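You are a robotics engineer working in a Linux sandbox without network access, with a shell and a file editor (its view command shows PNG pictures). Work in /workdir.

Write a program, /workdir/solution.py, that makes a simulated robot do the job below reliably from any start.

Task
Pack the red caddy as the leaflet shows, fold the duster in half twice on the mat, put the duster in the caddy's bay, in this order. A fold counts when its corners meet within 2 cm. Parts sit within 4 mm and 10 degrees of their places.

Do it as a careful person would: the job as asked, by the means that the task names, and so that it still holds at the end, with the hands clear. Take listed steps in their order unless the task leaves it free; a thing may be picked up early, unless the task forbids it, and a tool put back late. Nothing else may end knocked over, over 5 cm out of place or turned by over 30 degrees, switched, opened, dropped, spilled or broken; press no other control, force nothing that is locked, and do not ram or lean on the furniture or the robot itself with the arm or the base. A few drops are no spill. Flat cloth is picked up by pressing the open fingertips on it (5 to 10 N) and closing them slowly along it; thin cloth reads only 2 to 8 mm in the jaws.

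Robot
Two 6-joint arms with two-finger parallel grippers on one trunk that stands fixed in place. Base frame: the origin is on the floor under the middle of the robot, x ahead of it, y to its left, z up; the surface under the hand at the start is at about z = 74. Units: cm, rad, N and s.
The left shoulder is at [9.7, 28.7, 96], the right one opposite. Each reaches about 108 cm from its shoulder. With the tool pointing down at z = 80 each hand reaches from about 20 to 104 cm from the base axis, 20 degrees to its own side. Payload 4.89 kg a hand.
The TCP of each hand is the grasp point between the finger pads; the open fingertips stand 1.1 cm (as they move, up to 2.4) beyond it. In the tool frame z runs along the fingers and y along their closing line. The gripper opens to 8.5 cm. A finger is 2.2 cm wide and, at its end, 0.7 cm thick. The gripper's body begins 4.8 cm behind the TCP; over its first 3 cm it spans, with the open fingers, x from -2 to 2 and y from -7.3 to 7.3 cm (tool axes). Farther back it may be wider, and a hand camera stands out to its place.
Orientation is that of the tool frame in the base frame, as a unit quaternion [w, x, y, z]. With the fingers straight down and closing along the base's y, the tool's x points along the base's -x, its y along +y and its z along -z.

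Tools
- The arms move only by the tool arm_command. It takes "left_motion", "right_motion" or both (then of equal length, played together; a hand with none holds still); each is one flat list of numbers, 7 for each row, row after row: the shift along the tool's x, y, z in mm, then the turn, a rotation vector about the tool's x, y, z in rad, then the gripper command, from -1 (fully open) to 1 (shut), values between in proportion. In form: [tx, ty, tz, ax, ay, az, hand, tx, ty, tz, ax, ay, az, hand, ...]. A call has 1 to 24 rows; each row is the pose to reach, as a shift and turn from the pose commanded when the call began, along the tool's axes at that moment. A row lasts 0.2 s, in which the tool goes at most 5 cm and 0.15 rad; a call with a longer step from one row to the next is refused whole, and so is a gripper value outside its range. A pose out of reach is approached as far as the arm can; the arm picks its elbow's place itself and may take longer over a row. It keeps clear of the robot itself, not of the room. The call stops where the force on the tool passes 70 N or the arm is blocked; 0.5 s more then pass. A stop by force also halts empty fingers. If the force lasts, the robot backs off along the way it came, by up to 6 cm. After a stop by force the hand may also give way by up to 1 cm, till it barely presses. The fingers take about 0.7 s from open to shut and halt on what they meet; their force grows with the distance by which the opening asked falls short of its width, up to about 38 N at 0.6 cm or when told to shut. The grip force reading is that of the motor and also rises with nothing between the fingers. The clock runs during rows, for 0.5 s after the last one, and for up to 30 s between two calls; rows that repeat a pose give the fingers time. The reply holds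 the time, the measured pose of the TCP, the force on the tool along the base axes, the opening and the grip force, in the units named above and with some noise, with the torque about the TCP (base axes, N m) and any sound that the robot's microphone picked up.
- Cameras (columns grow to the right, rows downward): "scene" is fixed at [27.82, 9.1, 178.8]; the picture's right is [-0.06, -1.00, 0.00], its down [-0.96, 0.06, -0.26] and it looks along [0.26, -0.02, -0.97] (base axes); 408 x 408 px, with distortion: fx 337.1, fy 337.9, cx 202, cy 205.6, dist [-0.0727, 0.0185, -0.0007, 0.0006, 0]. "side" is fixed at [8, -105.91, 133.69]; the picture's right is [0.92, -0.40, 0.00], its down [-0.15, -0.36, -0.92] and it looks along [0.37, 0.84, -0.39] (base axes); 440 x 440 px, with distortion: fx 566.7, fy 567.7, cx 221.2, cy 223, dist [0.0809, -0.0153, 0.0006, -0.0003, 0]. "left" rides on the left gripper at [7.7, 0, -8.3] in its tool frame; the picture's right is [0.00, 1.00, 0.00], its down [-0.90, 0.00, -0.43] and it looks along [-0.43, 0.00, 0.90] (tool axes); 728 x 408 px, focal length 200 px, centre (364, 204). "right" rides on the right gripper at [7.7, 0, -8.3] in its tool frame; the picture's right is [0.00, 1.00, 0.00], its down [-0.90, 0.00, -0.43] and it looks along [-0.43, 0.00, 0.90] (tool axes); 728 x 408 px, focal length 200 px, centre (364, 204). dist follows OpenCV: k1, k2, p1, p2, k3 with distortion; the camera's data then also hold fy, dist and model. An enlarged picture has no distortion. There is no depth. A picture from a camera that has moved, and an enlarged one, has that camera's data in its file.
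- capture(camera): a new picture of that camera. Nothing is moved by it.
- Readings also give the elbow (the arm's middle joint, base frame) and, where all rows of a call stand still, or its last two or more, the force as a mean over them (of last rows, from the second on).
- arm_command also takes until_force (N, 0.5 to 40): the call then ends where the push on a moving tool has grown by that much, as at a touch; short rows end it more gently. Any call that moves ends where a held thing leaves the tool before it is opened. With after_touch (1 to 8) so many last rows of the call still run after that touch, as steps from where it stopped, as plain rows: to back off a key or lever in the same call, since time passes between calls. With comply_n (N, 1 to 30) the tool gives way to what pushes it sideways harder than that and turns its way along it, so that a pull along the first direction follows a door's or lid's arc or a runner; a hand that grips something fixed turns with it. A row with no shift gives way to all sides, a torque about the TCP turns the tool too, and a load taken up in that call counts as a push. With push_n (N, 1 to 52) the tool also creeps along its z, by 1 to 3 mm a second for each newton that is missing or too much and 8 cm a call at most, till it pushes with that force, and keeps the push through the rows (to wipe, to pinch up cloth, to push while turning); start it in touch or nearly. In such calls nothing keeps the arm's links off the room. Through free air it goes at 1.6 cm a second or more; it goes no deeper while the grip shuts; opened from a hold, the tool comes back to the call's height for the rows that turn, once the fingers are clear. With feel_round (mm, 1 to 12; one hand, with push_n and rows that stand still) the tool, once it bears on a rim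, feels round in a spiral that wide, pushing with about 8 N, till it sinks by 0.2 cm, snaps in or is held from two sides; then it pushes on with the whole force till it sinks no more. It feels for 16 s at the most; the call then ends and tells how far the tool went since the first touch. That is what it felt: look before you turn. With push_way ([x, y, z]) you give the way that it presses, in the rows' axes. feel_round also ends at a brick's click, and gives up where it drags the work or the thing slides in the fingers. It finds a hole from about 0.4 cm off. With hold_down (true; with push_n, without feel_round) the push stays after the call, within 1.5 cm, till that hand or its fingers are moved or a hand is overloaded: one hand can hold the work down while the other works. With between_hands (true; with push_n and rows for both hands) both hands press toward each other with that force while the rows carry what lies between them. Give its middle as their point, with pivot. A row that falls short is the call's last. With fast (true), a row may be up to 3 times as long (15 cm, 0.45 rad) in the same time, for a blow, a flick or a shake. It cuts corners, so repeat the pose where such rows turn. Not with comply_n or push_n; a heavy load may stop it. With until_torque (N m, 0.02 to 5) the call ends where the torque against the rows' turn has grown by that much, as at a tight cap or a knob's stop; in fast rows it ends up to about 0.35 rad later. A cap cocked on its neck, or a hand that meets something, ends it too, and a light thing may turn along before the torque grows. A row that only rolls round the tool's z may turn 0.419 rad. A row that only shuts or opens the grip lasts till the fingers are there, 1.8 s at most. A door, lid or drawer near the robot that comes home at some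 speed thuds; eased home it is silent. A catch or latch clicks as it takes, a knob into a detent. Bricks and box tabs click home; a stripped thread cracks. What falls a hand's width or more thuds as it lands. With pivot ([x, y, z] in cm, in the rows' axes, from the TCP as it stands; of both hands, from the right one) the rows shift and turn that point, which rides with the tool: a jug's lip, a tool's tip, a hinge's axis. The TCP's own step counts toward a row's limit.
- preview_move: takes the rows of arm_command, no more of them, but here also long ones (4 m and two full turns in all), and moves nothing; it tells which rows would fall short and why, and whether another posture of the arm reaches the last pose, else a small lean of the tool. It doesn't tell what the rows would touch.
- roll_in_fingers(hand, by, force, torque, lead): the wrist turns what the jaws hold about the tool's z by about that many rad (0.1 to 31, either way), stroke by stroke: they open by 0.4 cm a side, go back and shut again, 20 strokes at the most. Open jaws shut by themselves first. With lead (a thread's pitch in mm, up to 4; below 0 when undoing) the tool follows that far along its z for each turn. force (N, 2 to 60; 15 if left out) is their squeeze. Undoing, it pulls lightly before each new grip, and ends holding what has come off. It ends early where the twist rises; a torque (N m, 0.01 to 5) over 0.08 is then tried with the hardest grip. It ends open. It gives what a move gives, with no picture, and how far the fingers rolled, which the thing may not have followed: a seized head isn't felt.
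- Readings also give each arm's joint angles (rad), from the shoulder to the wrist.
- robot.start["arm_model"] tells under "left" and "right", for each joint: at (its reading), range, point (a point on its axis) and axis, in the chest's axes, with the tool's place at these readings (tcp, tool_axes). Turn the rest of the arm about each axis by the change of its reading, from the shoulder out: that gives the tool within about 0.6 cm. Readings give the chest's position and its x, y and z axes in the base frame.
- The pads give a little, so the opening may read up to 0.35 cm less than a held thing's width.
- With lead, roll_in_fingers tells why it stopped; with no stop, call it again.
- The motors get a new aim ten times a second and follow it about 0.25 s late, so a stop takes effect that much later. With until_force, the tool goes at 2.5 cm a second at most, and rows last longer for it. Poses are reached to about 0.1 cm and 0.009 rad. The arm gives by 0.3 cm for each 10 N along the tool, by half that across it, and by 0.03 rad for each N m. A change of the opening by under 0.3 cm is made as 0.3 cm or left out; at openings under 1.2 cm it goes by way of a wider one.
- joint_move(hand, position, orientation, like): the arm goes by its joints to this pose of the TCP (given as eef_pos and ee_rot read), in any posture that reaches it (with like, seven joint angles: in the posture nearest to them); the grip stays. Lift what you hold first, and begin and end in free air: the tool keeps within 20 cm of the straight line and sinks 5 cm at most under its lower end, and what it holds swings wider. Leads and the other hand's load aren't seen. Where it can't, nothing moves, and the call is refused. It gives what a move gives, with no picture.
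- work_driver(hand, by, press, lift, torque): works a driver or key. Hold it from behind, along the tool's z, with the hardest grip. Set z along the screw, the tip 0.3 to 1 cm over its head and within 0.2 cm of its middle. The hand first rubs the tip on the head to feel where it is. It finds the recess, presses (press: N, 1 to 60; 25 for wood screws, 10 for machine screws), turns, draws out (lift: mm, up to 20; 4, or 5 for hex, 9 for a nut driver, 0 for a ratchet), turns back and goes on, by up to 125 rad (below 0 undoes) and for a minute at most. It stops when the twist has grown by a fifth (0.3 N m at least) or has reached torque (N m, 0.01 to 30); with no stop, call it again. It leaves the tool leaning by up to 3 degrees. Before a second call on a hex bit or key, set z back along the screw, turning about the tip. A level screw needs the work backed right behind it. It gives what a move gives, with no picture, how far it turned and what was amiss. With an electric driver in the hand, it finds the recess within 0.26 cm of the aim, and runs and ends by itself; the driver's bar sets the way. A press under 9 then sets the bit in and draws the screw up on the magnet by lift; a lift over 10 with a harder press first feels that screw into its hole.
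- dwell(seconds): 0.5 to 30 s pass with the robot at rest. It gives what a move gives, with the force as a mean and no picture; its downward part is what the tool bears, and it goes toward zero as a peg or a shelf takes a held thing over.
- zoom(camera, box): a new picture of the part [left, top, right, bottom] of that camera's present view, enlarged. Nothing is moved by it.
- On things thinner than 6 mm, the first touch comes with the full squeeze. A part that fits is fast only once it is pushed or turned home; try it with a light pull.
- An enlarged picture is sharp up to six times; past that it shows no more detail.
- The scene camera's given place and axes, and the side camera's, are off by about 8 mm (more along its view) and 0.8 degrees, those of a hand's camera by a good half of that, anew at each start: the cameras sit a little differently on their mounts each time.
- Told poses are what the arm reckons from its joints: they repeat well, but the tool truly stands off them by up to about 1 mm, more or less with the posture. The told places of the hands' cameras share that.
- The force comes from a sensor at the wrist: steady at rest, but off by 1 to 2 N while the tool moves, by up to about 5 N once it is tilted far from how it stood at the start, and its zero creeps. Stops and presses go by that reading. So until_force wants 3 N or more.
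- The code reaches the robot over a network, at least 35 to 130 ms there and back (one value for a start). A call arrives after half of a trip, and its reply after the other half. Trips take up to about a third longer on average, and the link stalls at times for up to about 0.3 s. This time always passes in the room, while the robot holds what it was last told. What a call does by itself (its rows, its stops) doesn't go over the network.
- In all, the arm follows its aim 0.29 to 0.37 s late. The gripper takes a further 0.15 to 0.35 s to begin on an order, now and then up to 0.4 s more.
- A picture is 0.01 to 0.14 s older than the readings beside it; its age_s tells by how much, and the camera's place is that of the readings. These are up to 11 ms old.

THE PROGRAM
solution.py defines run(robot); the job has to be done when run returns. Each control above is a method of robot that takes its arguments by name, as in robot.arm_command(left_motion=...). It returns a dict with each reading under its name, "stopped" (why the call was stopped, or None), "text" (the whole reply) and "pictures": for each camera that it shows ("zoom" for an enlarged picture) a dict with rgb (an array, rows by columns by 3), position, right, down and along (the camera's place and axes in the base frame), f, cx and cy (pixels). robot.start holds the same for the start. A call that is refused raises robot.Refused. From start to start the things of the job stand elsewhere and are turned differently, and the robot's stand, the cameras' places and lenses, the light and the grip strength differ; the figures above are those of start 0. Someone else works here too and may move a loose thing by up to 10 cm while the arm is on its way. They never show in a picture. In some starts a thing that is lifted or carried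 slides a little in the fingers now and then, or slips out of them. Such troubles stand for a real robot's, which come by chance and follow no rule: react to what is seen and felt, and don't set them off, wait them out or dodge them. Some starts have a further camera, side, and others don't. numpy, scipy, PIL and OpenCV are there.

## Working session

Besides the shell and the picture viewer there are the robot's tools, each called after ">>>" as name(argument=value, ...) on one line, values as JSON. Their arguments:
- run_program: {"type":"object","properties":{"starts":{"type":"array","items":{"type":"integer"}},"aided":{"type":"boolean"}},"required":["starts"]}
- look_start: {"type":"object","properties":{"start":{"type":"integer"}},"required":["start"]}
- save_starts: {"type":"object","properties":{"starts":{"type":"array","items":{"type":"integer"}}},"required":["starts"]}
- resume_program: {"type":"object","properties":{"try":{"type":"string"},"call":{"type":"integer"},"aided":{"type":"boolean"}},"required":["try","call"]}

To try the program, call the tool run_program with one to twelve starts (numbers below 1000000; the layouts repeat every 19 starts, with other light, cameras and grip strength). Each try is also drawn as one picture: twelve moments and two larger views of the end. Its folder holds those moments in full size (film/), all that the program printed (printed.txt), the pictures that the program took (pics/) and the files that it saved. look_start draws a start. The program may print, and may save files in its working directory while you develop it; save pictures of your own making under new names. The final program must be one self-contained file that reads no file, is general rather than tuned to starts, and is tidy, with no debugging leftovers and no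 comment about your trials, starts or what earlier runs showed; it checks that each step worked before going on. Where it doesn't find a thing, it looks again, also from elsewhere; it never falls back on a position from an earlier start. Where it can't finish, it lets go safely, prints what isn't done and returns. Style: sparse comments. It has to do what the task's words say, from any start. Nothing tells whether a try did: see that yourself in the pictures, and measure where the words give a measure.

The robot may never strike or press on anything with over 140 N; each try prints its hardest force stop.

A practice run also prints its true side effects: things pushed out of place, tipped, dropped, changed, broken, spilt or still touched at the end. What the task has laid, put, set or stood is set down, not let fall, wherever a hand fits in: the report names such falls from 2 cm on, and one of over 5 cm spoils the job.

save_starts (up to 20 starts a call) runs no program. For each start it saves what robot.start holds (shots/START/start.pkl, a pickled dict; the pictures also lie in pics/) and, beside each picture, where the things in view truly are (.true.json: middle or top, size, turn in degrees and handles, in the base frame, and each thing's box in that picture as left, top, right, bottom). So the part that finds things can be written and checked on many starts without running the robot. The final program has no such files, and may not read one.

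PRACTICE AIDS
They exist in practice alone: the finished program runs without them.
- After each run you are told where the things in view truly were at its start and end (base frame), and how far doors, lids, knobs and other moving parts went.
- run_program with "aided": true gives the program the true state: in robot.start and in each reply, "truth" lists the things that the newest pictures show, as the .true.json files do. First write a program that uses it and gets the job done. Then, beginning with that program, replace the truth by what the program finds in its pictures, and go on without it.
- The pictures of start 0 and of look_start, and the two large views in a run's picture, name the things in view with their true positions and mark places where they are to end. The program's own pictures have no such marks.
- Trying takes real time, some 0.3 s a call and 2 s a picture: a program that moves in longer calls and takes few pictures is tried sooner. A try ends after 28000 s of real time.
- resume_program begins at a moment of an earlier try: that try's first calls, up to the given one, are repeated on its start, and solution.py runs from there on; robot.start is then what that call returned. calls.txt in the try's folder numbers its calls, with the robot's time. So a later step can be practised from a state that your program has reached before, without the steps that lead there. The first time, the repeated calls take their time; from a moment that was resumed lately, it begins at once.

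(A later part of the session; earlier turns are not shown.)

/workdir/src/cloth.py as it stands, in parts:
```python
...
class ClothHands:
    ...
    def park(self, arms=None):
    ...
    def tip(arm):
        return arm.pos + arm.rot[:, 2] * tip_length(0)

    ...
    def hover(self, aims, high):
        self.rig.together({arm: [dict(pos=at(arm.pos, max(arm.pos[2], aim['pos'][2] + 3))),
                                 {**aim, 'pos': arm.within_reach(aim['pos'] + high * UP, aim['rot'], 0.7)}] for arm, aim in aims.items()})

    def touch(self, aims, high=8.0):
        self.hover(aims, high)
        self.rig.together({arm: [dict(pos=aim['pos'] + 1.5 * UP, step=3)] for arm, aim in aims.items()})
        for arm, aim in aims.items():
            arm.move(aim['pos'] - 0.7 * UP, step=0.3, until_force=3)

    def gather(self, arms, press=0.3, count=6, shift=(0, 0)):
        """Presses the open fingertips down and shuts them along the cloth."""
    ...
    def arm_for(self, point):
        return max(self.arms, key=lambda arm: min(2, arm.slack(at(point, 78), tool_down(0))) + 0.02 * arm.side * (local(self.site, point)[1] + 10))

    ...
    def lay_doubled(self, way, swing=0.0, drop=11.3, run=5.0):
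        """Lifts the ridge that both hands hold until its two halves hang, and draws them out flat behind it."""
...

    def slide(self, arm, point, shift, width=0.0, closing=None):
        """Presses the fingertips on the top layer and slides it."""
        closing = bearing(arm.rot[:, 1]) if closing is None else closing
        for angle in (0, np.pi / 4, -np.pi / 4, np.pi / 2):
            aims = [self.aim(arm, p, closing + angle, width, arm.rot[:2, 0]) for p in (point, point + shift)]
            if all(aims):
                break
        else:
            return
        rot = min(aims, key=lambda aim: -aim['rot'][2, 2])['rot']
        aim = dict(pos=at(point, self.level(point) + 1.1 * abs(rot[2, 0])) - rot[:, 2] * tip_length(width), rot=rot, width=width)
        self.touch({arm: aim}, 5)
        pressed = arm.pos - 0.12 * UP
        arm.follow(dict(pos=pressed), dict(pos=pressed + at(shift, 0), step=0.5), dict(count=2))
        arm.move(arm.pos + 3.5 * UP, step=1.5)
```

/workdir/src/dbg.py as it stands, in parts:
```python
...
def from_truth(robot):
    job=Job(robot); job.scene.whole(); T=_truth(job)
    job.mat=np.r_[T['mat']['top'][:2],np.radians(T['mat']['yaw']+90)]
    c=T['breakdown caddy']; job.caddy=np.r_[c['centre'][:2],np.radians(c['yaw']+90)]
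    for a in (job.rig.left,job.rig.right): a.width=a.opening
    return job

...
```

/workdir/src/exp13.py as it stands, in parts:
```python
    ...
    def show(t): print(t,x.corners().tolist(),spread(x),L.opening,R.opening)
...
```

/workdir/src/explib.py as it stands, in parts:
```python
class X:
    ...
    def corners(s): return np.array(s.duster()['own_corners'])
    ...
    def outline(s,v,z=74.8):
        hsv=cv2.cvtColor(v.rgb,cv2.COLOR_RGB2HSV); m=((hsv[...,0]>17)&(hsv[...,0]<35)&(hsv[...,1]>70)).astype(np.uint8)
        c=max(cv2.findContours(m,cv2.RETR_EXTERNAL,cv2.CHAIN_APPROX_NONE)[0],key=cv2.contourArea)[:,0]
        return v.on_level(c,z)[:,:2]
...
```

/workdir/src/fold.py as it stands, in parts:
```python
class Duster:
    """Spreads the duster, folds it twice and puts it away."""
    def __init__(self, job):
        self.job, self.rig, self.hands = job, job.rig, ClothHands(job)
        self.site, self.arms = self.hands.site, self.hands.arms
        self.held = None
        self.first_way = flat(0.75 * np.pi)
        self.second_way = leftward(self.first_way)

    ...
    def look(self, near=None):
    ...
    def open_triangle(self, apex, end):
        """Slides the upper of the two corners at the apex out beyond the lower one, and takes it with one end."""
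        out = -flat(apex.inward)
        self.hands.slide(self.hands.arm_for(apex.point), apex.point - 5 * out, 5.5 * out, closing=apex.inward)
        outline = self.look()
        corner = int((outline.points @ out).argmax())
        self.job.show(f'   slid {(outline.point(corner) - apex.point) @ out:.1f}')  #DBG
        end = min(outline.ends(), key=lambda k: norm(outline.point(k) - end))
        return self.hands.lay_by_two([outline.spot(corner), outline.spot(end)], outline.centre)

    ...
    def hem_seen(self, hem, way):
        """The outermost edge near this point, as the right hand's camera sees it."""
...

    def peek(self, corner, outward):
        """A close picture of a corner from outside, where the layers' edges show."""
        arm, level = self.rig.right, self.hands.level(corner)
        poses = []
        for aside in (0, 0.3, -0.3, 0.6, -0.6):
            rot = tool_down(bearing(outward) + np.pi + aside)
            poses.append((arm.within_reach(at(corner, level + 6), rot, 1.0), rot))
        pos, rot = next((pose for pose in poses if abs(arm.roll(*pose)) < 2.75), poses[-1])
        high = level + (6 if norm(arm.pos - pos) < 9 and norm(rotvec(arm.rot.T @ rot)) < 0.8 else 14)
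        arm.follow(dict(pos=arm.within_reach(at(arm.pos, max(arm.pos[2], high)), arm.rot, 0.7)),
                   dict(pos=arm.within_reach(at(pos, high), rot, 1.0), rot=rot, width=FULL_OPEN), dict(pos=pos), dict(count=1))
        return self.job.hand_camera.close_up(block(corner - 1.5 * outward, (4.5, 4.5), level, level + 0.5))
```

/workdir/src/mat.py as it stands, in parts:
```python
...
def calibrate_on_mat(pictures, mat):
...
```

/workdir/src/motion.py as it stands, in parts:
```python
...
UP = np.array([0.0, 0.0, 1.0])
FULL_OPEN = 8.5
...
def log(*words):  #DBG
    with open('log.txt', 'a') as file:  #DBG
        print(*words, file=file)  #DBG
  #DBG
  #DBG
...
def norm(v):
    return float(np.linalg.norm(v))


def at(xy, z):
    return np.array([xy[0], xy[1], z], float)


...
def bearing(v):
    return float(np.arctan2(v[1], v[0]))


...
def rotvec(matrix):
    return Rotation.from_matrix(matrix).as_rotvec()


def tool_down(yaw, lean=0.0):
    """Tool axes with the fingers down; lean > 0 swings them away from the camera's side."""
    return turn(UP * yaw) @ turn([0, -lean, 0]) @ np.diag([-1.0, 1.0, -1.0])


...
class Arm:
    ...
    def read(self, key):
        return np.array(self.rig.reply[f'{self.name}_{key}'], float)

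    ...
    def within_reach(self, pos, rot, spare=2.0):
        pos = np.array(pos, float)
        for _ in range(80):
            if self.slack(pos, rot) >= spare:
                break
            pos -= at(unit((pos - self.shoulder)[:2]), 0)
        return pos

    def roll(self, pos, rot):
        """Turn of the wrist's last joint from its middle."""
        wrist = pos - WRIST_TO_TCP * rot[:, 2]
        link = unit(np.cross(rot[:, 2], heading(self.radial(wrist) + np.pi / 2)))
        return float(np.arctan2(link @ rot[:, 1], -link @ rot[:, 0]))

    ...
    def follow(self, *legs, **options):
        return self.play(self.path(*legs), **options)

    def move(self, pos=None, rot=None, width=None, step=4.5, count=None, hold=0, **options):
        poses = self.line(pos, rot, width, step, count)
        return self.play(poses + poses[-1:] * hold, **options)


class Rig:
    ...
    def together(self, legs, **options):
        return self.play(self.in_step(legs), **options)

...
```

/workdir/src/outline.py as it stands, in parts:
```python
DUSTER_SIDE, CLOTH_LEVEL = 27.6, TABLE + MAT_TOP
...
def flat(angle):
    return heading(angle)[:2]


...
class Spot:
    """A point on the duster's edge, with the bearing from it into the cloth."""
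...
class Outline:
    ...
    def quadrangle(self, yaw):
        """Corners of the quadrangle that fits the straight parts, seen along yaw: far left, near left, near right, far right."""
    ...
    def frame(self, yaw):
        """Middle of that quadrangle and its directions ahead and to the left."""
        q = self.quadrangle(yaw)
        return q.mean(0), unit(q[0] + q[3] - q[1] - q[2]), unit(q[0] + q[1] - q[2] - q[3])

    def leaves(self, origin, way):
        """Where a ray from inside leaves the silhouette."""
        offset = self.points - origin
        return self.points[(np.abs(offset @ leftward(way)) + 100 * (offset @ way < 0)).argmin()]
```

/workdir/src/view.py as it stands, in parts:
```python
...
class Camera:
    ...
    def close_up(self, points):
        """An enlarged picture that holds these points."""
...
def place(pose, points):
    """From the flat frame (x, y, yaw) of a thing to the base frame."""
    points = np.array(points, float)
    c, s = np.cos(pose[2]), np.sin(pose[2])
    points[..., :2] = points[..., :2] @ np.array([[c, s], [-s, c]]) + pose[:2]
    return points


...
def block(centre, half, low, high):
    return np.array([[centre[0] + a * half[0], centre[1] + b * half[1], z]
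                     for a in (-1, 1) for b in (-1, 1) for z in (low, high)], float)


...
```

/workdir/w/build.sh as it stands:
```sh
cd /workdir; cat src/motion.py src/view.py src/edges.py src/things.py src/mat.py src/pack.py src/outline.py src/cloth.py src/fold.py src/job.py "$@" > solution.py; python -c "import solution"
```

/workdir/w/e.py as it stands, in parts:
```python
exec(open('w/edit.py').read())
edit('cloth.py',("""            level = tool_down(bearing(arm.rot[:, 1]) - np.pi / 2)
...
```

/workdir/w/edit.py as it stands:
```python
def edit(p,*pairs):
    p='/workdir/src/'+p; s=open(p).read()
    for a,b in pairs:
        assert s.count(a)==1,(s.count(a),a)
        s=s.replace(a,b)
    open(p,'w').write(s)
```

View /workdir/w/a.png

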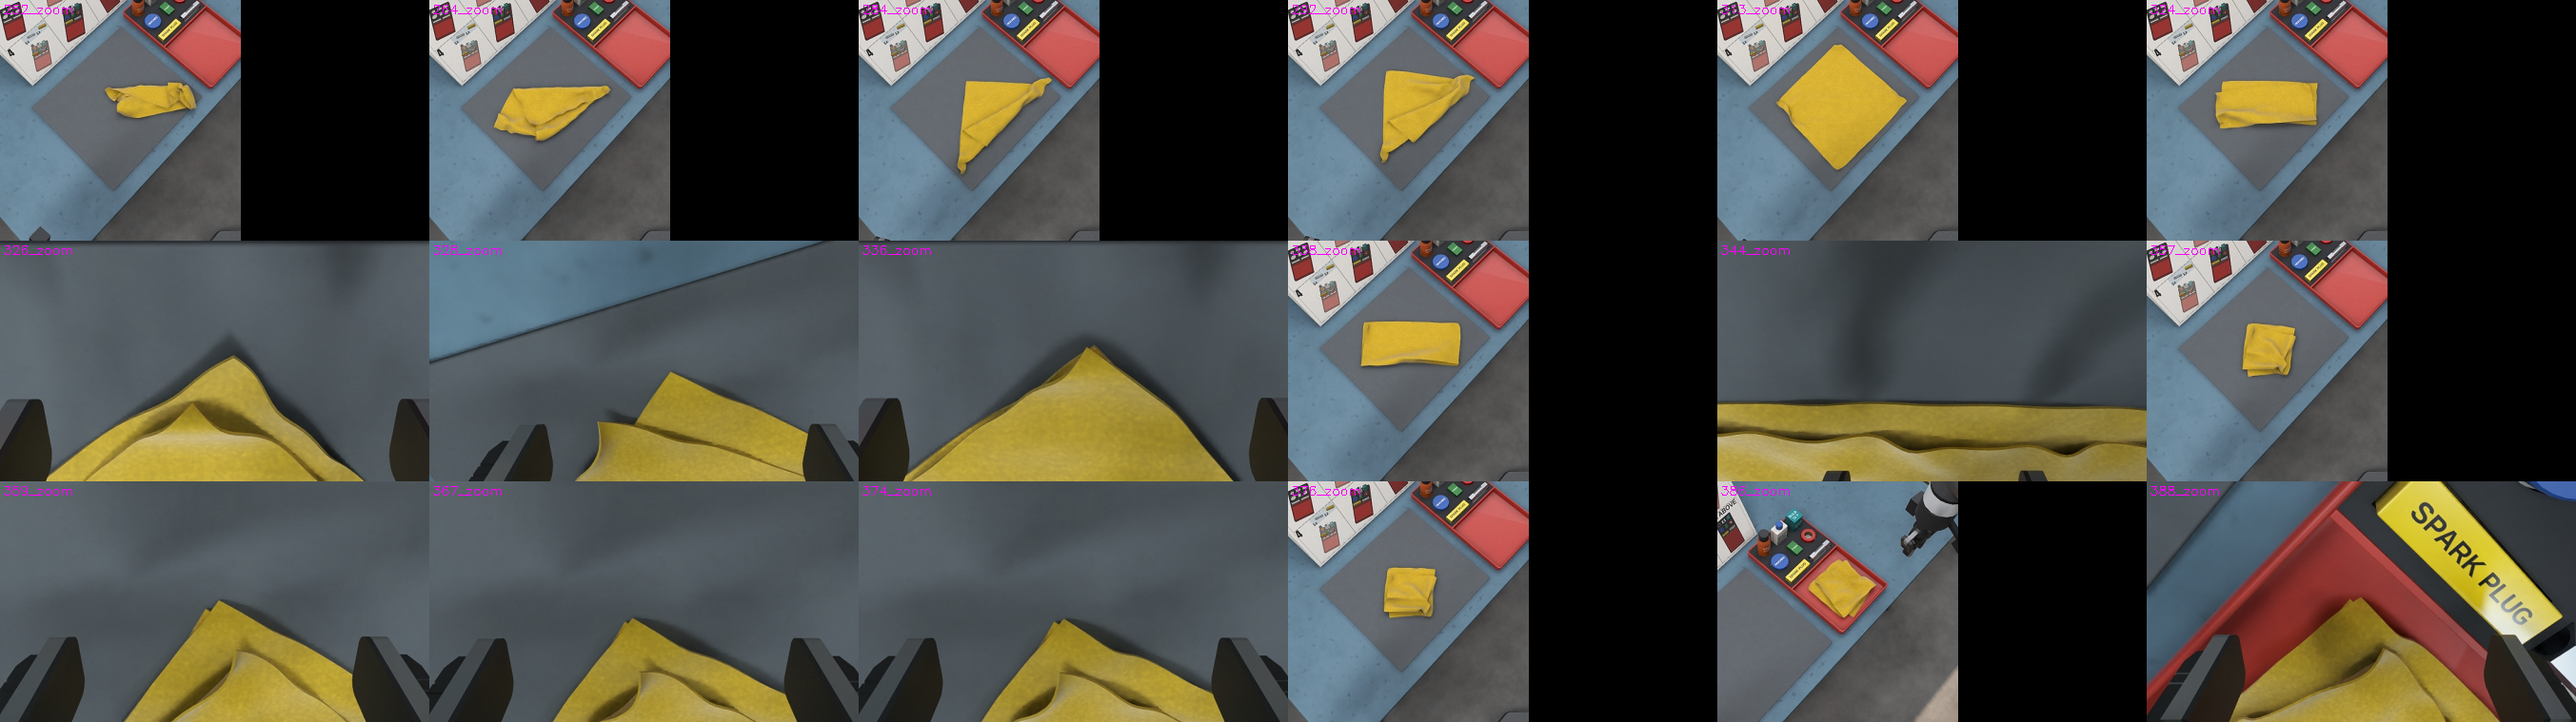

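```bash
cd /workdir && for n in 033 034 035 036 037 038 039 040 041 042 043 044; do d=$(ls -d runs/$n*); echo "== $n"; grep -v -E "touch|gather|pinch" $d/log.txt | cut -c1-150 | head -14; done; tail -42 runs/047*/calls.txt | head -24 | tr '\n' ';'
```

```text
== 033
slid t 237.0 [[74.4, 8.3, 74.6], [73.8, 7.3, 74.9], [54.8, -10.6, 75.6], [54.8, -11.3, 74.9]] 0.49 [1.0, 1.2, 26.1, 26.6, 27.2, 27.7]
== 034
start t231 Ba(-13.8,5.7,0.2) Bb(13.9,5.8,0.1) Ta(-14.3,6.2,0.4) Tb(12.8,6.0,0.4) [0.7, 1.1]
   slid zt 0.28 F 2.4 t238 Ba(-13.8,5.7,0.1) Bb(13.9,5.8,0.1) Ta(-13.7,5.9,0.2) Tb(12.8,6.0,0.4) [0.2, 1.1]
nudged a t240 Ba(-13.8,5.7,0.3) Bb(13.9,5.7,0.1) Ta(-14.0,6.1,0.5) Tb(12.8,6.0,0.4) [0.5, 1.2]
   slid zt 0.26 F 2.6 t246 Ba(-13.7,5.8,0.1) Bb(13.9,5.7,0.1) Ta(-13.2,7.3,0.5) Tb(14.1,5.5,0.1) [0.3, 1.6]
nudged b t248 Ba(-13.7,5.8,0.1) Bb(13.9,5.7,0.1) Ta(-13.2,7.2,0.5) Tb(14.1,5.5,0.1) [0.3, 1.6]
tidy 381 t252 Ba(-13.7,5.8,0.1) Bb(13.9,5.7,0.1) Ta(-13.2,7.2,0.5) Tb(14.1,5.5,0.1) [0.3, 1.6]
   laid [0.29, 0.29] t288 Ba(6.9,5.7,0.1) Bb(6.5,5.5,0.6) Ta(3.2,6.4,0.1) Tb(6.0,5.0,0.9) 3.8
fold2 198 t294 Ba(6.9,5.7,0.1) Bb(6.5,5.5,0.4) Ta(3.2,6.4,0.1) Tb(6.1,5.1,0.8) 3.8
   slid zt 0.51 F 0.5 t303 Ba(7.0,5.7,0.1) Bb(7.5,5.5,0.2) Ta(2.8,6.4,0.6) Tb(7.1,5.1,0.3) 4.8
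pulled t304 Ba(7.0,5.7,0.1) Bb(7.3,5.6,0.2) Ta(2.8,6.5,0.3) Tb(6.9,5.0,0.4) 4.5
   slid zt 0.40 F 2.9 t312 Ba(7.1,5.8,0.1) Bb(8.1,5.6,0.5) Ta(2.8,6.4,0.4) Tb(7.8,5.1,0.5) 5.4
pulled t314 Ba(7.1,5.8,0.1) Bb(8.0,5.6,0.2) Ta(3.0,6.5,0.3) Tb(7.6,5.1,0.4) 5.1
PARK None : 0.0
right_joint angles: [0.07, 0.269, 0.0, 1.731, 2.0, 1.571, -3.063]
== 035
start t252 Ba(-13.7,5.8,0.1) Bb(14.1,5.5,0.1) Ta(-13.2,7.2,0.5) Tb(13.9,5.7,0.1) [0.3, 1.6]
  call h 1.1 w 5.56 t259 Ba(-13.7,5.8,0.1) Bb(14.1,5.5,0.1) Ta(-13.2,7.2,0.5) Tb(13.9,5.7,0.1) [0.3, 1.6]
  call h 1.1 w 5.56 t261 Ba(-13.8,5.7,0.4) Bb(14.1,5.4,0.3) Ta(-13.2,7.0,0.7) Tb(13.9,5.7,0.1) [0.4, 1.4]
  call h -0.2 w 5.56 t263 Ba(-13.8,5.7,0.4) Bb(14.1,5.4,0.3) Ta(-13.2,7.0,0.7) Tb(13.9,5.7,0.1) [0.4, 1.4]
  call h -0.3 w 5.59 t265 Ba(-13.7,5.8,0.1) Bb(13.7,5.4,0.3) Ta(-12.9,7.1,0.1) Tb(13.9,5.7,0.1) [0.5, 1.5]
  call h 0.0 w 5.56 t266 Ba(-13.8,5.7,0.1) Bb(13.7,5.4,0.3) Ta(-12.8,7.1,0.1) Tb(13.9,5.7,0.1) [0.5, 1.7]
  call h 0.2 w 0.36 t275 Ba(-11.5,6.6,0.3) Bb(10.5,5.9,0.3) Ta(-10.1,7.7,0.4) Tb(10.8,6.6,0.1) [0.8, 1.8]
  call h 0.6 w 2.16 t277 Ba(-11.5,6.6,0.3) Bb(10.6,5.8,0.3) Ta(-10.2,7.6,0.5) Tb(10.8,6.6,0.1) [0.8, 1.7]
  call h 0.6 w 2.16 t279 Ba(-11.7,6.4,0.3) Bb(10.6,5.8,0.3) Ta(-10.4,7.6,0.7) Tb(10.9,6.5,0.1) [0.8, 1.7]
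  call h 0.6 w 0.29 t280 Ba(-11.2,6.9,0.3) Bb(10.6,5.8,0.3) Ta(-9.8,8.1,0.6) Tb(10.9,6.5,0.1) [0.8, 1.9]
  part h 6.4 s 0.5 t282 Ba(-9.3,6.9,0.1) Bb(8.8,5.7,0.4) Ta(-7.6,8.0,0.5) Tb(10.0,6.0,0.1) [1.3, 2.1]
  part h 12.2 s 0.5 t284 Ba(-2.7,6.4,0.1) Bb(2.4,5.5,1.5) Ta(-3.3,7.5,2.4) Tb(3.1,5.2,0.1) 7.1
  part h 16.5 s 2.4 t285 Ba(1.5,5.9,3.9) Bb(3.8,5.4,5.9) Ta(-1.3,7.3,6.7) Tb(4.0,5.2,4.1) 6.3
  part h 16.5 s 10.0 t287 Ba(8.8,4.9,3.8) Bb(11.2,4.4,5.8) Ta(6.2,6.4,6.6) Tb(11.2,4.3,3.9) 6.1
== 036
start t231 Ba(-13.8,5.7,0.2) Bb(13.9,5.8,0.1) Ta(-14.3,6.2,0.4) Tb(12.8,6.0,0.4) [0.7, 1.1]
H t243 Ba(-13.2,5.9,0.1) Bb(13.3,5.9,0.1) Ta(-12.9,6.8,0.2) Tb(11.7,6.0,0.1) [1.0, 1.6]
C t247 Ba(-13.2,5.5,0.1) Bb(13.4,4.2,0.1) Ta(-12.9,6.0,0.3) Tb(11.8,4.6,0.2) [0.6, 1.6]
hang 0.36 t251 Ba(-4.8,6.8,7.2) Bb(5.3,7.3,8.2) Ta(-5.2,8.4,8.8) Tb(5.5,6.8,9.6) 10.8
   laid [0.23, 0.36] t258 Ba(2.3,8.8,0.2) Bb(4.9,9.4,0.1) Ta(1.3,10.4,0.1) Tb(3.7,8.7,0.3) 3.7
fold2 186 t263 Ba(2.2,8.8,0.3) Bb(4.9,9.5,0.1) Ta(1.3,10.4,0.1) Tb(4.2,9.0,0.3) 3.7
== 037
start t231 Ba(-13.8,5.7,0.2) Bb(13.9,5.8,0.1) Ta(-14.3,6.2,0.4) Tb(12.8,6.0,0.4) [0.7, 1.1]
pushed t239 Ba(-13.8,5.7,0.2) Bb(13.9,5.8,0.1) Ta(-13.4,6.3,0.4) Tb(11.7,5.3,0.3) [0.7, 2.3]
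H t258 Ba(-12.5,6.3,0.2) Bb(11.9,5.7,0.1) Ta(-12.4,6.6,0.4) Tb(10.5,5.2,0.3) [0.4, 1.5]
hang 0.31 t261 Ba(-1.8,5.2,3.5) Bb(1.4,5.1,3.9) Ta(-4.0,6.0,4.7) Tb(1.0,5.2,6.2) 5.6
   laid [0.29, 0.31] t268 Ba(7.6,5.7,0.1) Bb(7.4,5.6,0.4) Ta(6.4,6.3,0.1) Tb(5.6,5.6,0.8) 2.1
fold2 202 t274 Ba(7.6,5.7,0.1) Bb(7.4,5.6,0.4) Ta(6.4,6.3,0.1) Tb(5.6,5.6,0.8) 2.1
== 038
start t231 Ba(-13.8,5.7,0.2) Bb(13.9,5.8,0.1) Ta(-14.3,6.2,0.4) Tb(12.8,6.0,0.4) [0.7, 1.1]
pushed t240 Ba(-13.8,5.7,0.2) Bb(13.9,5.8,0.1) Ta(-12.6,6.4,0.4) Tb(10.5,5.2,0.3) [1.4, 3.4]
H t258 Ba(-13.7,5.5,0.4) Bb(13.6,4.3,0.1) Ta(-13.4,5.4,0.5) Tb(10.8,4.2,0.2) [0.4, 2.8]
hang 0.0 t259 Ba(-13.6,5.2,0.2) Bb(13.7,4.2,0.1) Ta(-13.2,5.2,0.4) Tb(11.0,4.1,0.2) [0.4, 2.7]
   laid [0.23, 0.0] t268 Ba(8.6,-0.1,0.1) Bb(11.2,1.3,0.2) Ta(5.2,-2.5,1.1) Tb(8.0,2.6,0.1) 7.1
fold2 172 t273 Ba(8.6,-0.1,0.1) Bb(11.2,1.2,0.2) Ta(5.2,-2.5,1.0) Tb(8.1,2.6,0.1) 7.1
== 039
start t231 Ba(-13.8,5.7,0.2) Bb(13.9,5.8,0.1) Ta(-14.3,6.2,0.4) Tb(12.8,6.0,0.4) [0.7, 1.1]
pushed t240 Ba(-13.8,5.7,0.2) Bb(13.9,5.8,0.1) Ta(-12.6,6.4,0.4) Tb(10.5,5.2,0.3) [1.4, 3.4]
H t259 Ba(-11.0,6.7,0.3) Bb(11.0,6.9,0.4) Ta(-10.4,6.6,0.5) Tb(8.7,6.0,0.3) [0.6, 2.4]
hang 0.29 t262 Ba(-1.8,5.2,4.9) Bb(1.3,5.3,5.1) Ta(-7.1,2.8,6.7) Tb(4.7,3.0,7.5) 11.8
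   laid [0.23, 0.29] t270 Ba(6.2,5.0,0.1) Bb(6.4,5.4,0.3) Ta(0.5,2.2,0.1) Tb(4.8,4.4,0.4) 6.7
fold2 169 t275 Ba(6.1,4.9,0.1) Bb(6.2,5.2,0.3) Ta(0.4,2.3,0.1) Tb(4.7,4.4,0.5) 6.5
== 040
start t231 Ba(-13.8,5.7,0.2) Bb(13.9,5.8,0.1) Ta(-14.3,6.2,0.4) Tb(12.8,6.0,0.4) [0.7, 1.1]
H t245 Ba(-13.5,4.9,0.2) Bb(13.8,5.6,0.1) Ta(-10.0,4.9,0.8) Tb(12.2,5.9,0.3) [1.6, 3.6]
up t248 Ba(-4.0,-3.0,0.9) Bb(13.8,5.6,0.1) Ta(2.0,4.2,7.7) Tb(12.2,5.9,0.3) [1.6, 11.6]
down t250 Ba(-0.7,-4.8,2.5) Bb(13.8,5.6,0.1) Ta(8.8,4.0,1.9) Tb(12.2,5.9,0.4) [1.6, 4.1]
open t253 Ba(-0.7,-4.9,2.3) Bb(13.9,5.5,0.1) Ta(10.3,4.7,2.0) Tb(12.4,5.9,0.1) [1.5, 3.0]
PARK None rce: 0.1
right_joint angles: [0.469, 1.363, 0.0, 0.082, 1.054, 1.581, -1.881]
right_elbow: [42.81, -22.5, 104.81]
right hand out of reach, approached as far as the arm can: row 1 (row 1: joint 3 at its end (1 is at the shoulder); short by 2.2 cm and 0.0 rad)
left joints allow a turn about the tool's z of: [2.269, -3.665]
right joints allow a turn about the tool's z of: [4.887, -1.047]
chest position: [0.0, 0.01, 95.99]
chest axes: [[1.0, 0.0, 0.0001], [0.0, 1.0, 0.0001], [-0.0001, -0.0001, 1.0]]
fold2 193 t255 Ba(-0.4,-5.1,2.3) Bb(13.9,5.5,0.1) Ta(10.3,4.5,2.0) Tb(12.4,5.9,0.2) [1.5, 3.0]
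== 041
start t231 Ba(-13.8,5.7,0.2) Bb(13.9,5.8,0.1) Ta(-14.3,6.2,0.4) Tb(12.8,6.0,0.4) [0.7, 1.1]
H t255 Ba(-11.1,6.4,0.2) Bb(10.9,6.9,0.3) Ta(-11.4,6.0,0.3) Tb(9.3,5.7,0.3) [0.5, 2.0]
hang 0.31 16.2 t258 Ba(-2.3,5.7,4.9) Bb(1.3,6.0,5.1) Ta(-4.1,4.4,5.3) Tb(1.1,4.8,6.7) 5.7
   laid [0.23, 0.31] t265 Ba(6.7,5.4,0.1) Bb(6.6,6.9,0.1) Ta(6.3,4.2,0.1) Tb(5.0,5.9,0.4) 2.7
fold2 195 t271 Ba(6.6,5.4,0.1) Bb(6.4,6.9,0.1) Ta(6.3,4.2,0.1) Tb(4.8,5.9,0.4) 2.7
== 042
start t231 Ba(-13.8,5.7,0.2) Bb(13.9,5.8,0.1) Ta(-14.3,6.2,0.4) Tb(12.8,6.0,0.4) [0.7, 1.1]
H t267 Ba(-12.3,6.1,0.2) Bb(12.5,5.9,0.1) Ta(-12.4,5.7,0.4) Tb(11.0,5.2,0.3) [0.4, 1.7]
hang 0.29 16.5 t270 Ba(-1.9,5.3,3.5) Bb(2.0,6.1,3.8) Ta(-4.2,4.9,4.7) Tb(1.4,4.9,5.1) 6.3
   laid [0.23, 0.29] t277 Ba(7.4,5.5,0.1) Bb(7.8,5.8,0.2) Ta(6.1,4.1,0.5) Tb(6.9,4.8,0.8) 2.4
fold2 193 t283 Ba(7.4,5.5,0.1) Bb(7.8,5.8,0.2) Ta(6.2,4.2,0.5) Tb(6.9,4.8,0.8) 2.3
== 043
start t274 Ba(7.6,5.7,0.1) Bb(7.4,5.6,0.4) Ta(6.4,6.3,0.1) Tb(5.6,5.6,0.8) 2.1
   slid zt -0.02 F 2.8 t285 Ba(6.4,5.7,0.1) Bb(6.3,5.7,0.4) Ta(6.1,6.4,0.1) Tb(5.2,5.4,1.9) 2.2
pushed t287 Ba(6.4,5.8,0.1) Bb(7.1,5.7,1.0) Ta(6.2,6.4,0.1) Tb(5.5,5.5,1.4) 1.7
   slid zt -0.04 F 2.1 t296 Ba(5.4,5.8,0.1) Bb(5.4,5.8,0.4) Ta(5.1,6.4,0.1) Tb(4.2,5.5,2.1) 2.3
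pushed t298 Ba(6.5,5.7,0.1) Bb(6.9,5.7,1.2) Ta(5.6,6.3,0.1) Tb(5.4,5.5,2.0) 2.2
   slid zt 1.00 F -0.7 t306 Ba(7.4,5.7,0.1) Bb(7.4,5.7,0.3) Ta(6.2,6.4,0.1) Tb(5.9,5.8,0.7) 1.5
pulled t308 Ba(7.4,5.7,0.1) Bb(7.4,5.7,0.3) Ta(6.2,6.4,0.1) Tb(5.9,5.7,0.7) 1.6
PARK None  0.1
right_joint angles: [0.072, 0.274, 0.0, 1.723, 1.993, 1.569, -3.06]
right_elbow: [17.4, -40.5, 136.91]
right hand out of reach, approached as far as the arm can: row 11 (row 11: joint 6 at its end (1 is at the shoulder); short by 2.2 cm and 0.017 rad)
left joints allow a turn about the tool's z of: [1.92, -4.014]
right joints allow a turn about the tool's z of: [6.109, 0.0]
chest position: [0.0, 0.0, 95.99]
== 044
start t233 Ba(-13.8,5.7,0.2) Bb(13.9,5.8,0.1) Ta(-14.3,6.2,0.4) Tb(12.8,6.0,0.4) [0.7, 1.1]
H t257 Ba(-11.1,6.4,0.2) Bb(10.7,6.9,0.3) Ta(-11.4,6.4,0.3) Tb(9.6,5.5,0.3) [0.3, 1.8]
regrip 0.31 t260 Ba(-11.1,6.4,0.2) Bb(10.7,6.7,0.2) Ta(-11.2,6.4,0.3) Tb(9.8,5.2,0.3) [0.2, 1.7]
hang 0.31 16.7 t264 Ba(-1.9,6.2,5.5) Bb(1.8,6.4,5.5) Ta(-2.3,6.2,5.9) Tb(1.2,5.3,6.8) 4.2
   laid [0.23, 0.31] t271 Ba(6.2,5.8,0.2) Bb(6.7,6.2,0.4) Ta(5.6,5.9,0.1) Tb(5.6,5.2,0.6) 1.5
fold2 199 t278 Ba(6.2,5.8,0.2) Bb(6.6,6.2,0.4) Ta(5.6,5.9,0.1) Tb(5.6,5.2,0.6) 1.5
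bay t302 Ba(6.9,6.5,0.0) Bb(7.4,6.3,0.4) Ta(6.2,6.8,0.0) Tb(5.8,5.6,0.6) 1.8
298 552.7 s zoom;299 554.8 s arm_command;300 555.7 s arm_command;301 557.6 s arm_command;302 559.7 s arm_command;303 568.0 s arm_command;304 570.5 s arm_command;305 576.2 s arm_command;306 580.8 s arm_command;307 585.3 s arm_command;308 587.5 s arm_command;309 591.8 s arm_command;310 591.9 s zoom;311 595.8 s arm_command;312 595.9 s zoom;313 598.0 s arm_command;314 599.1 s arm_command;315 601.0 s arm_command;316 603.1 s arm_command;317 604.5 s arm_command;318 606.3 s arm_command;319 606.4 s zoom;320 607.8 s arm_command;321 608.9 s arm_command;
```

```bash
cd /workdir && for n in 1 2 3 4 5 6 7; do echo "## e$n"; cat src/e$n.py | cut -c1-260; done
```

```text
## e1

def run(robot):
    job=from_truth(robot); d=Duster(job); R=job.rig.right; cam=job.hand_camera
    def nudge(p,shift,rot,press=0.12):
        a=R
        a.follow(dict(pos=at(a.pos,max(a.pos[2],84))),dict(pos=at(p,84),rot=rot,width=0),dict(pos=at(p,78.8),step=2.5))
        a.move(at(p,76.4),step=0.3,until_force=3); z=a.pos[2]-press
        a.follow(dict(pos=at(p,z)),dict(pos=at(p+shift,z),step=0.5),dict(count=2)); job.show('slid')
        a.follow(dict(pos=at(p+shift,84),step=1.5))
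    def views(tag):
        c=job.corners(); p=c[2:].mean(0)
        for yaw,lean,back,h in ((np.pi/2,0,-7.7,6),(np.pi/2,0,0,5),(np.pi/2,0.4,-3,7),(np.pi/2,0.7,-5,7),(np.pi/4,0.4,-3,7),(-np.pi/2,0,-4,6)):
            R.follow(dict(pos=at(R.pos,84)),dict(pos=at(p-back*heading(yaw),74.5+h),rot=tool_down(yaw,lean),width=FULL_OPEN),dict(count=2))
            job.keep(tag,cam.close_up(block(p,(4,4),74.5,75)))
    nudge(np.array([55.0,-7.5]),np.array([0.3,1.5]),tool_down(np.pi/2))
    views('a')
## e2

def run(robot):
    job=from_truth(robot); d=Duster(job); L,R=d.arms; cam=job.hand_camera; side=Camera(job.rig,'side')
    d.park()
    v=job.scene.close_up(place(job.mat,block((0,0),(22,22),74,76))); job.scene.fix=calibrate_on_mat([v.picture],job.mat)
    way=heading(job.mat[2]+0.75*np.pi)[:2]; on=np.array([-way[1],way[0]])
    names=name_corners(job,way); ix={n:i for i,n in names.items()}
    job.frame=(job.mat[:2],-on,-way,names); job.show('start')
    for end,sign in (('a',1),('b',-1)):
        for k in range(2):
            c=job.corners(); e=(c[ix['B'+end]]-c[ix['T'+end]])[:2]
            if norm(e)<0.5: break
            d.nudge(R,c[ix['T'+end],:2]+1.6*way-1.6*sign*on,e,tool_down(bearing(way))); job.show('nudged '+end)
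    o=d.look(); job.show(f'tidy {o.area:.0f}')
    d.fold_again(o,way); o=d.look(); job.show(f'fold2 {o.area:.0f}')
    side.close_up(block(o.centre,(10,10),74,77))
    def peek():
        p=job.corners().mean(0); yaw=bearing(way+on)
        R.follow(dict(pos=at(R.pos,max(R.pos[2],84))),dict(pos=at(p,80.5),rot=tool_down(yaw),width=FULL_OPEN),dict(count=2))
        job.keep('peek',cam.close_up(block(p,(4,4),74.5,75)))
    peek()
    for k in range(2):
        c=job.corners()
        d.nudge(R,c[ix['Tb'],:2]+1.8*way+1.8*on,-1.0*on,R.rot); job.show('pulled'); peek()
    o=d.look(); side.close_up(block(o.centre,(10,10),74,77))
## e3

def run(robot):
    job=from_truth(robot); d=Duster(job); L,R=d.arms; side=Camera(job.rig,'side')
    v=job.scene.close_up(place(job.mat,block((0,0),(22,22),74,76))); job.scene.fix=calibrate_on_mat([v.picture],job.mat)
    way=heading(job.mat[2]+0.75*np.pi)[:2]; on=np.array([-way[1],way[0]])
    names=name_corners(job,way); ix={n:i for i,n in names.items()}
    job.frame=(job.mat[:2],-on,-way,names); job.show('start')
    o=d.look()
    play=job.rig.play
    def traced(plans,**kw):
        if kw or max(map(len,plans.values()))<8 or not traced.on: 
            r=play(plans,**kw); job.show(f'  call h {d.tip(R)[2]-74.5:.1f} w {R.opening}'); return r
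        n=max(map(len,plans.values()))
        for k in range(0,n,4):
            r=play({a:p[k:k+4] for a,p in plans.items()}); job.show(f'  part h {d.tip(R)[2]-74.5:.1f} s {(d.tip(R)[:2]-job.mat[:2])@-on:.1f}')
            side.close_up(block(d.tip(R)/2+d.tip(L)/2,(9,9),74,88))
    traced.on=False; job.rig.play=traced
    lay=d.lay_doubled
    def lay2(*a,**k): traced.on=True; lay(*a,**k)
    d.lay_doubled=lay2
    d.fold_again(o,way)
## e4

def run(robot):
    job,d,o,way,on=strip_setup(robot); L,R=d.arms; side=job.side
    q=o.sides(bearing(way)); middle,way,on=q.mean(0),unit(q[0]+q[3]-q[1]-q[2]),unit(q[0]+q[1]-q[2]-q[3])
    hem,crease=o.leaves(middle,-way),o.leaves(middle,way)
    def pic(): job.hand_camera.close_up(block(d.tip(R),(5,5),d.tip(R)[2]-1,d.tip(R)[2]+3))
    d.touch({L:d.aim(L,crease,bearing(-way),False,0.0,0.45),R:d.aim(R,hem,bearing(way),True,INNER-WIDTH/2,0.06,0,WIDTH)}); pic()
    d.gather({R:at(SHIFT*way,0)},press=0.25,count=8); job.show('H'); pic()
    d.gather({L:0},press=0.25,count=6); job.show('C'); pic()
    job.rig.together({a:[dict(pos=a.pos+16*UP,step=1.5),dict(count=3)] for a in d.arms}); job.show(f'hang {R.opening}')
    side.close_up(block(d.tip(R)/2+d.tip(L)/2,(9,9),75,93))
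    d.lay_doubled(d.arms,job.mat[:2],on,74.5); o=d.look(); job.show(f'fold2 {o.area:.0f}')
    side.close_up(block(o.centre,(10,10),74,77))
INNER,WIDTH,SHIFT=4.7,5.8,2.2
## e5

def run(robot):
    job,d,o,way,on=strip_setup(robot); L,R=d.arms; side=job.side
    q=o.sides(bearing(way)); middle,way,on=q.mean(0),unit(q[0]+q[3]-q[1]-q[2]),unit(q[0]+q[1]-q[2]-q[3])
    hem,crease=o.leaves(middle,-way),o.leaves(middle,way)
    def pic(): v=job.hand_camera.close_up(block(d.tip(R),(5,5),d.tip(R)[2]-1,d.tip(R)[2]+3)); job.keep('p',v)
    d.touch({R:d.aim(R,hem,bearing(way),False,0.0,0,0,PW)})
    p=R.pos-0.1*UP
    R.follow(dict(pos=p),dict(pos=p+at(PUSH*way+SIDE*on,0),step=0.5),dict(count=1))
    d.touch({L:d.aim(L,crease,bearing(-way),False,0.2,0.35,0,WIDTH),R:d.aim(R,hem,bearing(way),False,INSET,LEAN,0,WIDTH)},high=3); job.show('touched'); pic()
    d.gather({R:0,L:0},press=0.25,count=6); job.show('H')
    R.follow(dict(pos=R.pos+RISE*UP),dict(width=OPEN),dict(pos=R.pos+RISE*UP-at(BACK*way,0),step=0.4),dict(count=2)); pic()
    R.follow(dict(width=0)); job.show(f'regrip {R.opening}')
    job.rig.together({a:[dict(pos=a.pos+16*UP,step=1.5),dict(count=3)] for a in d.arms}); job.show(f'hang {R.opening} {d.tip(R)[2]-74.5:.1f}'); pic()
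    d.lay_doubled(d.arms,job.mat[:2],on,74.5); o=d.look(); job.show(f'fold2 {o.area:.0f}')
    side.close_up(block(o.centre,(10,10),74,77))
    d.to_bay(o,on); d.park(); job.scene.close_up(block(place(job.caddy,BAY_PLACE),(12,12),74,76))
    job.frame=(place(job.caddy,BAY_PLACE),heading(job.caddy[2]+np.pi/2)[:2],heading(job.caddy[2])[:2],job.frame[3]); job.show('bay')
PW,PUSH,SIDE,INSET,LEAN,WIDTH,RISE,OPEN,BACK=5.6,2.2,0,0.6,0.4,5.6,0.35,2.2,0.6
## e6

def run(robot):
    job,d,o,way,on=strip_setup(robot); L,R=d.arms; side=job.side
    q=o.sides(bearing(way)); middle,way,on=q.mean(0),unit(q[0]+q[3]-q[1]-q[2]),unit(q[0]+q[1]-q[2]-q[3])
    def pic(): job.hand_camera.close_up(block(d.tip(R),(5,5),d.tip(R)[2]-1,d.tip(R)[2]+3))
    def sp(): side.close_up(block(middle,(11,11),74,84))
    aims={}
    for arm,s in ((L,1),(R,-1)):
        edge=o.leaves(middle+s*5.0*way,on)
        rot=d.pinch_rot(arm,edge,bearing(on),s*way)
        rot=turn(np.cross(UP,at(on,0))*0.04)@turn(np.cross(UP,at(s*way,0))*LEAN)@rot
        tip=at(edge-(INNER-WIDTH/2)*on,74.5+1.1*abs(rot[2,0]))
        aims[arm]=dict(pos=tip-rot[:,2]*tip_length(WIDTH),rot=rot,width=WIDTH)
    print(job.rig.clearance(*[(aims[a]['pos'],aims[a]['rot']) for a in d.arms]))
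    d.touch(aims); pic()
    d.gather({a:at(-SHIFT*on,0) for a in d.arms},press=0.25,count=8); job.show('H'); pic()
    tips={a:d.tip(a)[:2] for a in d.arms}; rots={a:a.rot for a in d.arms}
    def stage(s,h,tilt): return {a:dict(**a.leaning(at(tips[a]+on*(s-(tips[a]-middle)@on),74.5+h),turn(np.cross(UP,at(-on,0))*tilt)@rots[a],1.0),step=1.5) for a in d.arms}
    def go(*st): job.rig.together({a:[stage(*s)[a] for s in st] for a in d.arms})
    go((7.5,4,0),(3,7.5,0.1),(-2,7.5,0.3)); job.show('up'); sp()
    go((-6.5,4.5,0.5),(END,1.8,TILT)); job.show('down'); sp()
    job.rig.together({a:[dict(width=5.0,count=3),dict(count=2)] for a in d.arms}); job.show('open'); pic()
    job.rig.together({a:[dict(pos=a.pos-5*a.rot[:,2],step=1.5),dict(pos=a.pos-5*a.rot[:,2]+5*UP)] for a in d.arms})
    o=d.look(); job.show(f'fold2 {o.area:.0f}'); sp()
INNER,WIDTH,SHIFT,LEAN,END,TILT=4.6,5.6,2.4,0.15,-8.8,0.5
## e7

def run(robot):
    job,d,o,way,on=stack_setup(robot); L,R=d.arms
    def P(s,t): return job.mat[:2]-s*on-t*way
    def peek():
        p=job.corners().mean(0); yaw=bearing(way+on)
        R.follow(dict(pos=at(R.pos,max(R.pos[2],84))),dict(pos=at(p,80.5),rot=tool_down(yaw),width=FULL_OPEN),dict(count=2))
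        job.keep('peek',job.hand_camera.close_up(block(p,(4,4),74.5,75)))
    peek()
    for to in (6.4,5.6):
        d.nudge(R,P(9.2,4.6),on*(9.2-0.7-to),tool_down(bearing(way)),press=0.1); job.show('pushed'); peek()
    d.nudge(R,job.corners()[job.ix['Tb'],:2]+1.5*way+1.5*on,-0.7*on,tool_down(bearing(way))); job.show('pulled'); peek()
    o=d.look(); job.side.close_up(block(o.centre,(10,10),74,77))
    d.to_bay(o,on); d.park(); job.scene.close_up(block(place(job.caddy,BAY_PLACE),(12,12),74,76))
    job.frame=(place(job.caddy,BAY_PLACE),heading(job.caddy[2]+np.pi/2)[:2],heading(job.caddy[2])[:2],job.frame[3]); job.show('bay')
```

```bash
cd /workdir && grep -n "zoom" runs/047*/calls.txt | tail -14 | cut -d: -f2 | tr '\n' ';'; python3 - <<'E'
exec(open('w/edit.py').read())
s=open('src/cloth.py').read()
i=s.index('    def slide(self')
s=s[:i]+'''    def slide(self, strokes, width=0.0):
        """Presses fingertips on the top layer and slides it; strokes holds a point and a shift for each arm."""
        aims = {}
        for arm, (point, shift) in strokes.items():
            farther = max((point, point + shift), key=lambda p: norm(p - arm.shoulder[:2]))
            options = (self.aim(arm, farther, bearing(arm.rot[:, 1]) + angle, width, arm.rot[:2, 0]) for angle in (0, 0.6, -0.6, 1.2, -1.2))
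            aim = next(filter(None, options), None)
            if aim:
                aims[arm] = {**aim, 'pos': aim['pos'] + at(point - farther, 0)}
        if aims:
            self.touch(aims, 4)
            pressed = {arm: arm.pos - 0.12 * UP for arm in aims}
            self.rig.together({arm: [dict(pos=pos), dict(pos=pos + at(strokes[arm][1], 0), step=0.5), dict(count=3),
                                     dict(pos=pos + at(strokes[arm][1], 3.5), step=1.2)] for arm, pos in pressed.items()})
'''
open('src/cloth.py','w').write(s)
edit('fold.py',("self.hands.slide(self.hands.arm_for(apex.point), apex.point - 5 * out, 5.5 * out, closing=apex.inward)","self.hands.slide({self.hands.arm_for(apex.point): (apex.point - 5 * out, 5.5 * out)})"))
s=open('src/fold.py').read()
i=s.index('    def peek(self')
s=s[:i]+'''    def peek(self, corners):
        """Close pictures of corners from outside, where the layers' edges show; corners holds a Spot for each arm."""
        legs = {}
        for arm, corner in corners.items():
            level = self.hands.level(corner.point)
            rots = [tool_down(corner.inward + aside) for aside in (0, 0.3, -0.3, 0.6, -0.6)]
            poses = [(arm.within_reach(at(corner.point, level + 6), rot, 1.0), rot) for rot in rots]
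            pos, rot = next((pose for pose in poses if abs(arm.roll(*pose)) < 2.75), poses[-1])
            high = level + (6 if norm(arm.pos - pos) < 9 and norm(rotvec(arm.rot.T @ rot)) < 0.8 else 14)
            legs[arm] = [dict(pos=arm.within_reach(at(arm.pos, max(arm.pos[2], high)), arm.rot, 0.7)),
                         dict(pos=arm.within_reach(at(pos, high), rot, 1.0), rot=rot, width=FULL_OPEN), dict(pos=pos), dict(count=1)]
        self.rig.together(legs)
        return [self.cameras[arm].close_up(block(corner.point + 1.5 * flat(corner.inward), (4.5, 4.5), CLOTH_LEVEL, CLOTH_LEVEL + 0.5))
                for arm, corner in corners.items()]
'''
s=s.replace("        self.held = None\n","        self.cameras = {self.rig.left: Camera(self.rig, 'left', self.rig.left), self.rig.right: job.hand_camera}\n        self.held = None\n",1)
open('src/fold.py','w').write(s)
E
cat > src/e9.py <<'E'

def tidy(job,d,o,ix,names,stagger,rounds=4):
    L,R=d.arms; hands=d.hands; way,on=d.first_way,d.second_way
    q=o.quadrangle(bearing(way)); spots={R:Spot(q[1],bearing(way-on)),L:Spot(q[2],bearing(on+way))}; end={R:'a',L:'b'}
    for k in range(rounds+1):
        for a,v in zip(spots,d.peek(spots)): job.keep('f1'+end[a],v,names=names,spot=(spots[a].point,-flat(spots[a].inward)),outline=o.points)
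        c=job.corners()[:,:2]; err={a:c[ix['B'+e]]+stagger*way-c[ix['T'+e]] for a,e in end.items()}
        if max(map(norm,err.values()))<0.45 or max(map(norm,err.values()))>6.5 or k==rounds: break
        hands.slide({a:(c[ix['T'+e]]+2.5*flat(spots[a].inward),err[a]) for a,e in end.items()}); job.show(' slid')
def fold2(job,d,outline,inset=0.25,lean=0.4,width=5.6,regrip=None,press=0.25):
    hands=d.hands; left,right=d.arms
    middle, way, onward = outline.frame(bearing(d.first_way))
    hem, crease = outline.leaves(middle, -way), outline.leaves(middle, way)
    def aim(arm, edge, inset, lean):
        out = arm.side * way
        return hands.aim(arm, edge - out * (inset + 1.1 * np.cos(lean)), bearing(onward), width, out, lean=lean)
    hands.hover({left: aim(left, crease, 0.2, 0.35), right: aim(right, hem, 0, lean)}, 3)
    seen = d.hem_seen(hem, way); log('hem',round((seen-hem)@way,2))
    hands.touch({left: aim(left, crease, 0.2, 0.35), right: aim(right, seen, inset, lean)}, 3)
    def pic(tag): job.keep(tag,job.hand_camera.close_up(block(hands.tip(right),(5,5),hands.tip(right)[2]-1,hands.tip(right)[2]+3)))
    pic('touched')
    hands.gather(d.arms, press=press); job.show(f' gathered {[a.opening for a in d.arms]}'); pic('gathered')
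    if regrip:
        eased = right.pos + regrip[0] * UP
        right.follow(dict(pos=eased), dict(width=regrip[1]), dict(pos=eased - at(regrip[2] * way, 0), step=0.4), dict(count=2))
        right.move(width=0); job.show(f' regripped {right.opening}')
    hands.lay_doubled(onward)
def run(robot):
    job=from_truth(robot); d=Duster(job); way,on=d.first_way,d.second_way
    d.hands.park()
    job.scene.fix=calibrate_on_mat([job.scene.close_up(place(job.mat,block((0,0),(22,24),74,76))).picture],job.mat)
    ix={n:i for i,n in NAMES.items()}; job.frame=(d.site[:2],-on,-way,NAMES); job.show('start')
    o=d.look(); tidy(job,d,o,ix,NAMES,STAGGER); o=d.look(); job.show(f'TIDY {o.area:.0f}')
    fold2(job,d,o,**P); o=d.look(); job.show(f'FOLD2 {o.area:.0f}')
    d.peek({d.arms[1]:Spot(o.quadrangle(bearing(way))[2],bearing(on+way))})
E
grep -E "^round 6" runs/047*/log.txt
```

```text
269 482.7 s zoom;279 516.8 s zoom;281 520.8 s zoom;283 524.4 s zoom;290 537.2 s zoom;292 540.2 s zoom;298 552.7 s zoom;310 591.9 s zoom;312 595.9 s zoom;319 606.4 s zoom;326 615.9 s zoom;328 621.0 s zoom;337 645.7 s zoom;339 651.3 s zoom;round 6 area 741 t 482.6 [[87.0, 4.1, 75.9], [61.4, 5.4, 75.4], [60.8, -21.9, 74.6], [87.3, -20.6, 74.6]] 0.96 [24.7, 25.6, 26.5, 27.3, 36.7, 36.9]
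```

```bash
cd /workdir && cat > w/p.py <<'E'
NAMES={0:'Tb',1:'Bb',2:'Ba',3:'Ta'}; STAGGER=0.7; P=dict()
E
sh w/build.sh src/dbg.py src/e9.py w/p.py
```

```text
(no output)
```

>>> resume_program(try="047_start13", call=279, aided=true)

```text
start 13: the program ran to its end; ended at 575 s after 37 calls; force stops 0; side effects: none; picture: runs/048_start13/film.png
truly, at the start (base frame, cm): breakdown caddy middle [76.5, -38.5, 75.3], turned -90.0 degrees; chain lube can middle [86.0, -18.5, 79.4], turned -90.0 degrees; brake fluid bottle middle [86.0, 3.5, 78.4], turned -90.0 degrees; bulb carton middle [86.0, -7.5, 77.3], turned -90.0 degrees; patch tin middle [75.5, -7.5, 75.7], turned -90.0 degrees; fuse carton middle [65.5, -18.5, 75.6], turned -90.0 degrees; tape roll middle [75.5, 3.5, 75.4], turned -90.0 degrees; spark plug carton middle [75.5, -18.5, 75.6], turned -90.0 degrees; box spanner middle [65.5, -2.5, 75.5], turned -90.0 degrees; duster middle [92.3, 24.4, 76.0], its own corners [[85.7, 31.3, 75.3], [90.9, 24.9, 74.2], [88.4, 19.4, 77.6], [97.4, 33.9, 74.1]], 29% lying open; mat top [75.5, -7.5, 74.5], turned -90.0 degrees; caddy's bay top [67.9, -38.5, 74.3], turned -90.0 degrees; rubber mat middle [75.5, -7.5, 74.2], turned -90.0 degrees
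truly, at the end (base frame, cm): breakdown caddy middle [76.5, -38.5, 75.3], turned -90.0 degrees; chain lube can middle [91.2, -32.3, 80.3], turned -90.0 degrees; brake fluid bottle middle [91.2, -38.5, 79.3], turned -90.0 degrees; bulb carton middle [91.0, -44.7, 78.2], turned -90.0 degrees; patch tin middle [85.0, -32.4, 76.6], turned -90.0 degrees; fuse carton middle [85.0, -38.7, 76.5], turned -90.0 degrees; tape roll middle [85.2, -44.7, 76.3], turned -90.0 degrees; spark plug carton middle [79.5, -33.8, 76.5], turned -90.0 degrees; box spanner middle [79.6, -43.3, 76.4], turned -90.0 degrees; duster middle [72.0, -3.0, 75.7], its own corners [[82.1, -6.8, 75.3], [75.0, 4.6, 74.6], [76.6, 0.6, 74.6], [78.8, -6.2, 74.9]], 30% lying open; mat top [75.5, -7.5, 74.5], turned -90.0 degrees; caddy's bay top [67.9, -38.5, 74.3], turned -90.0 degrees; rubber mat middle [75.5, -7.5, 74.2], turned -90.0 degrees; leaflet middle [106.7, -14.8, 87.3], turned -89.0 degrees
```

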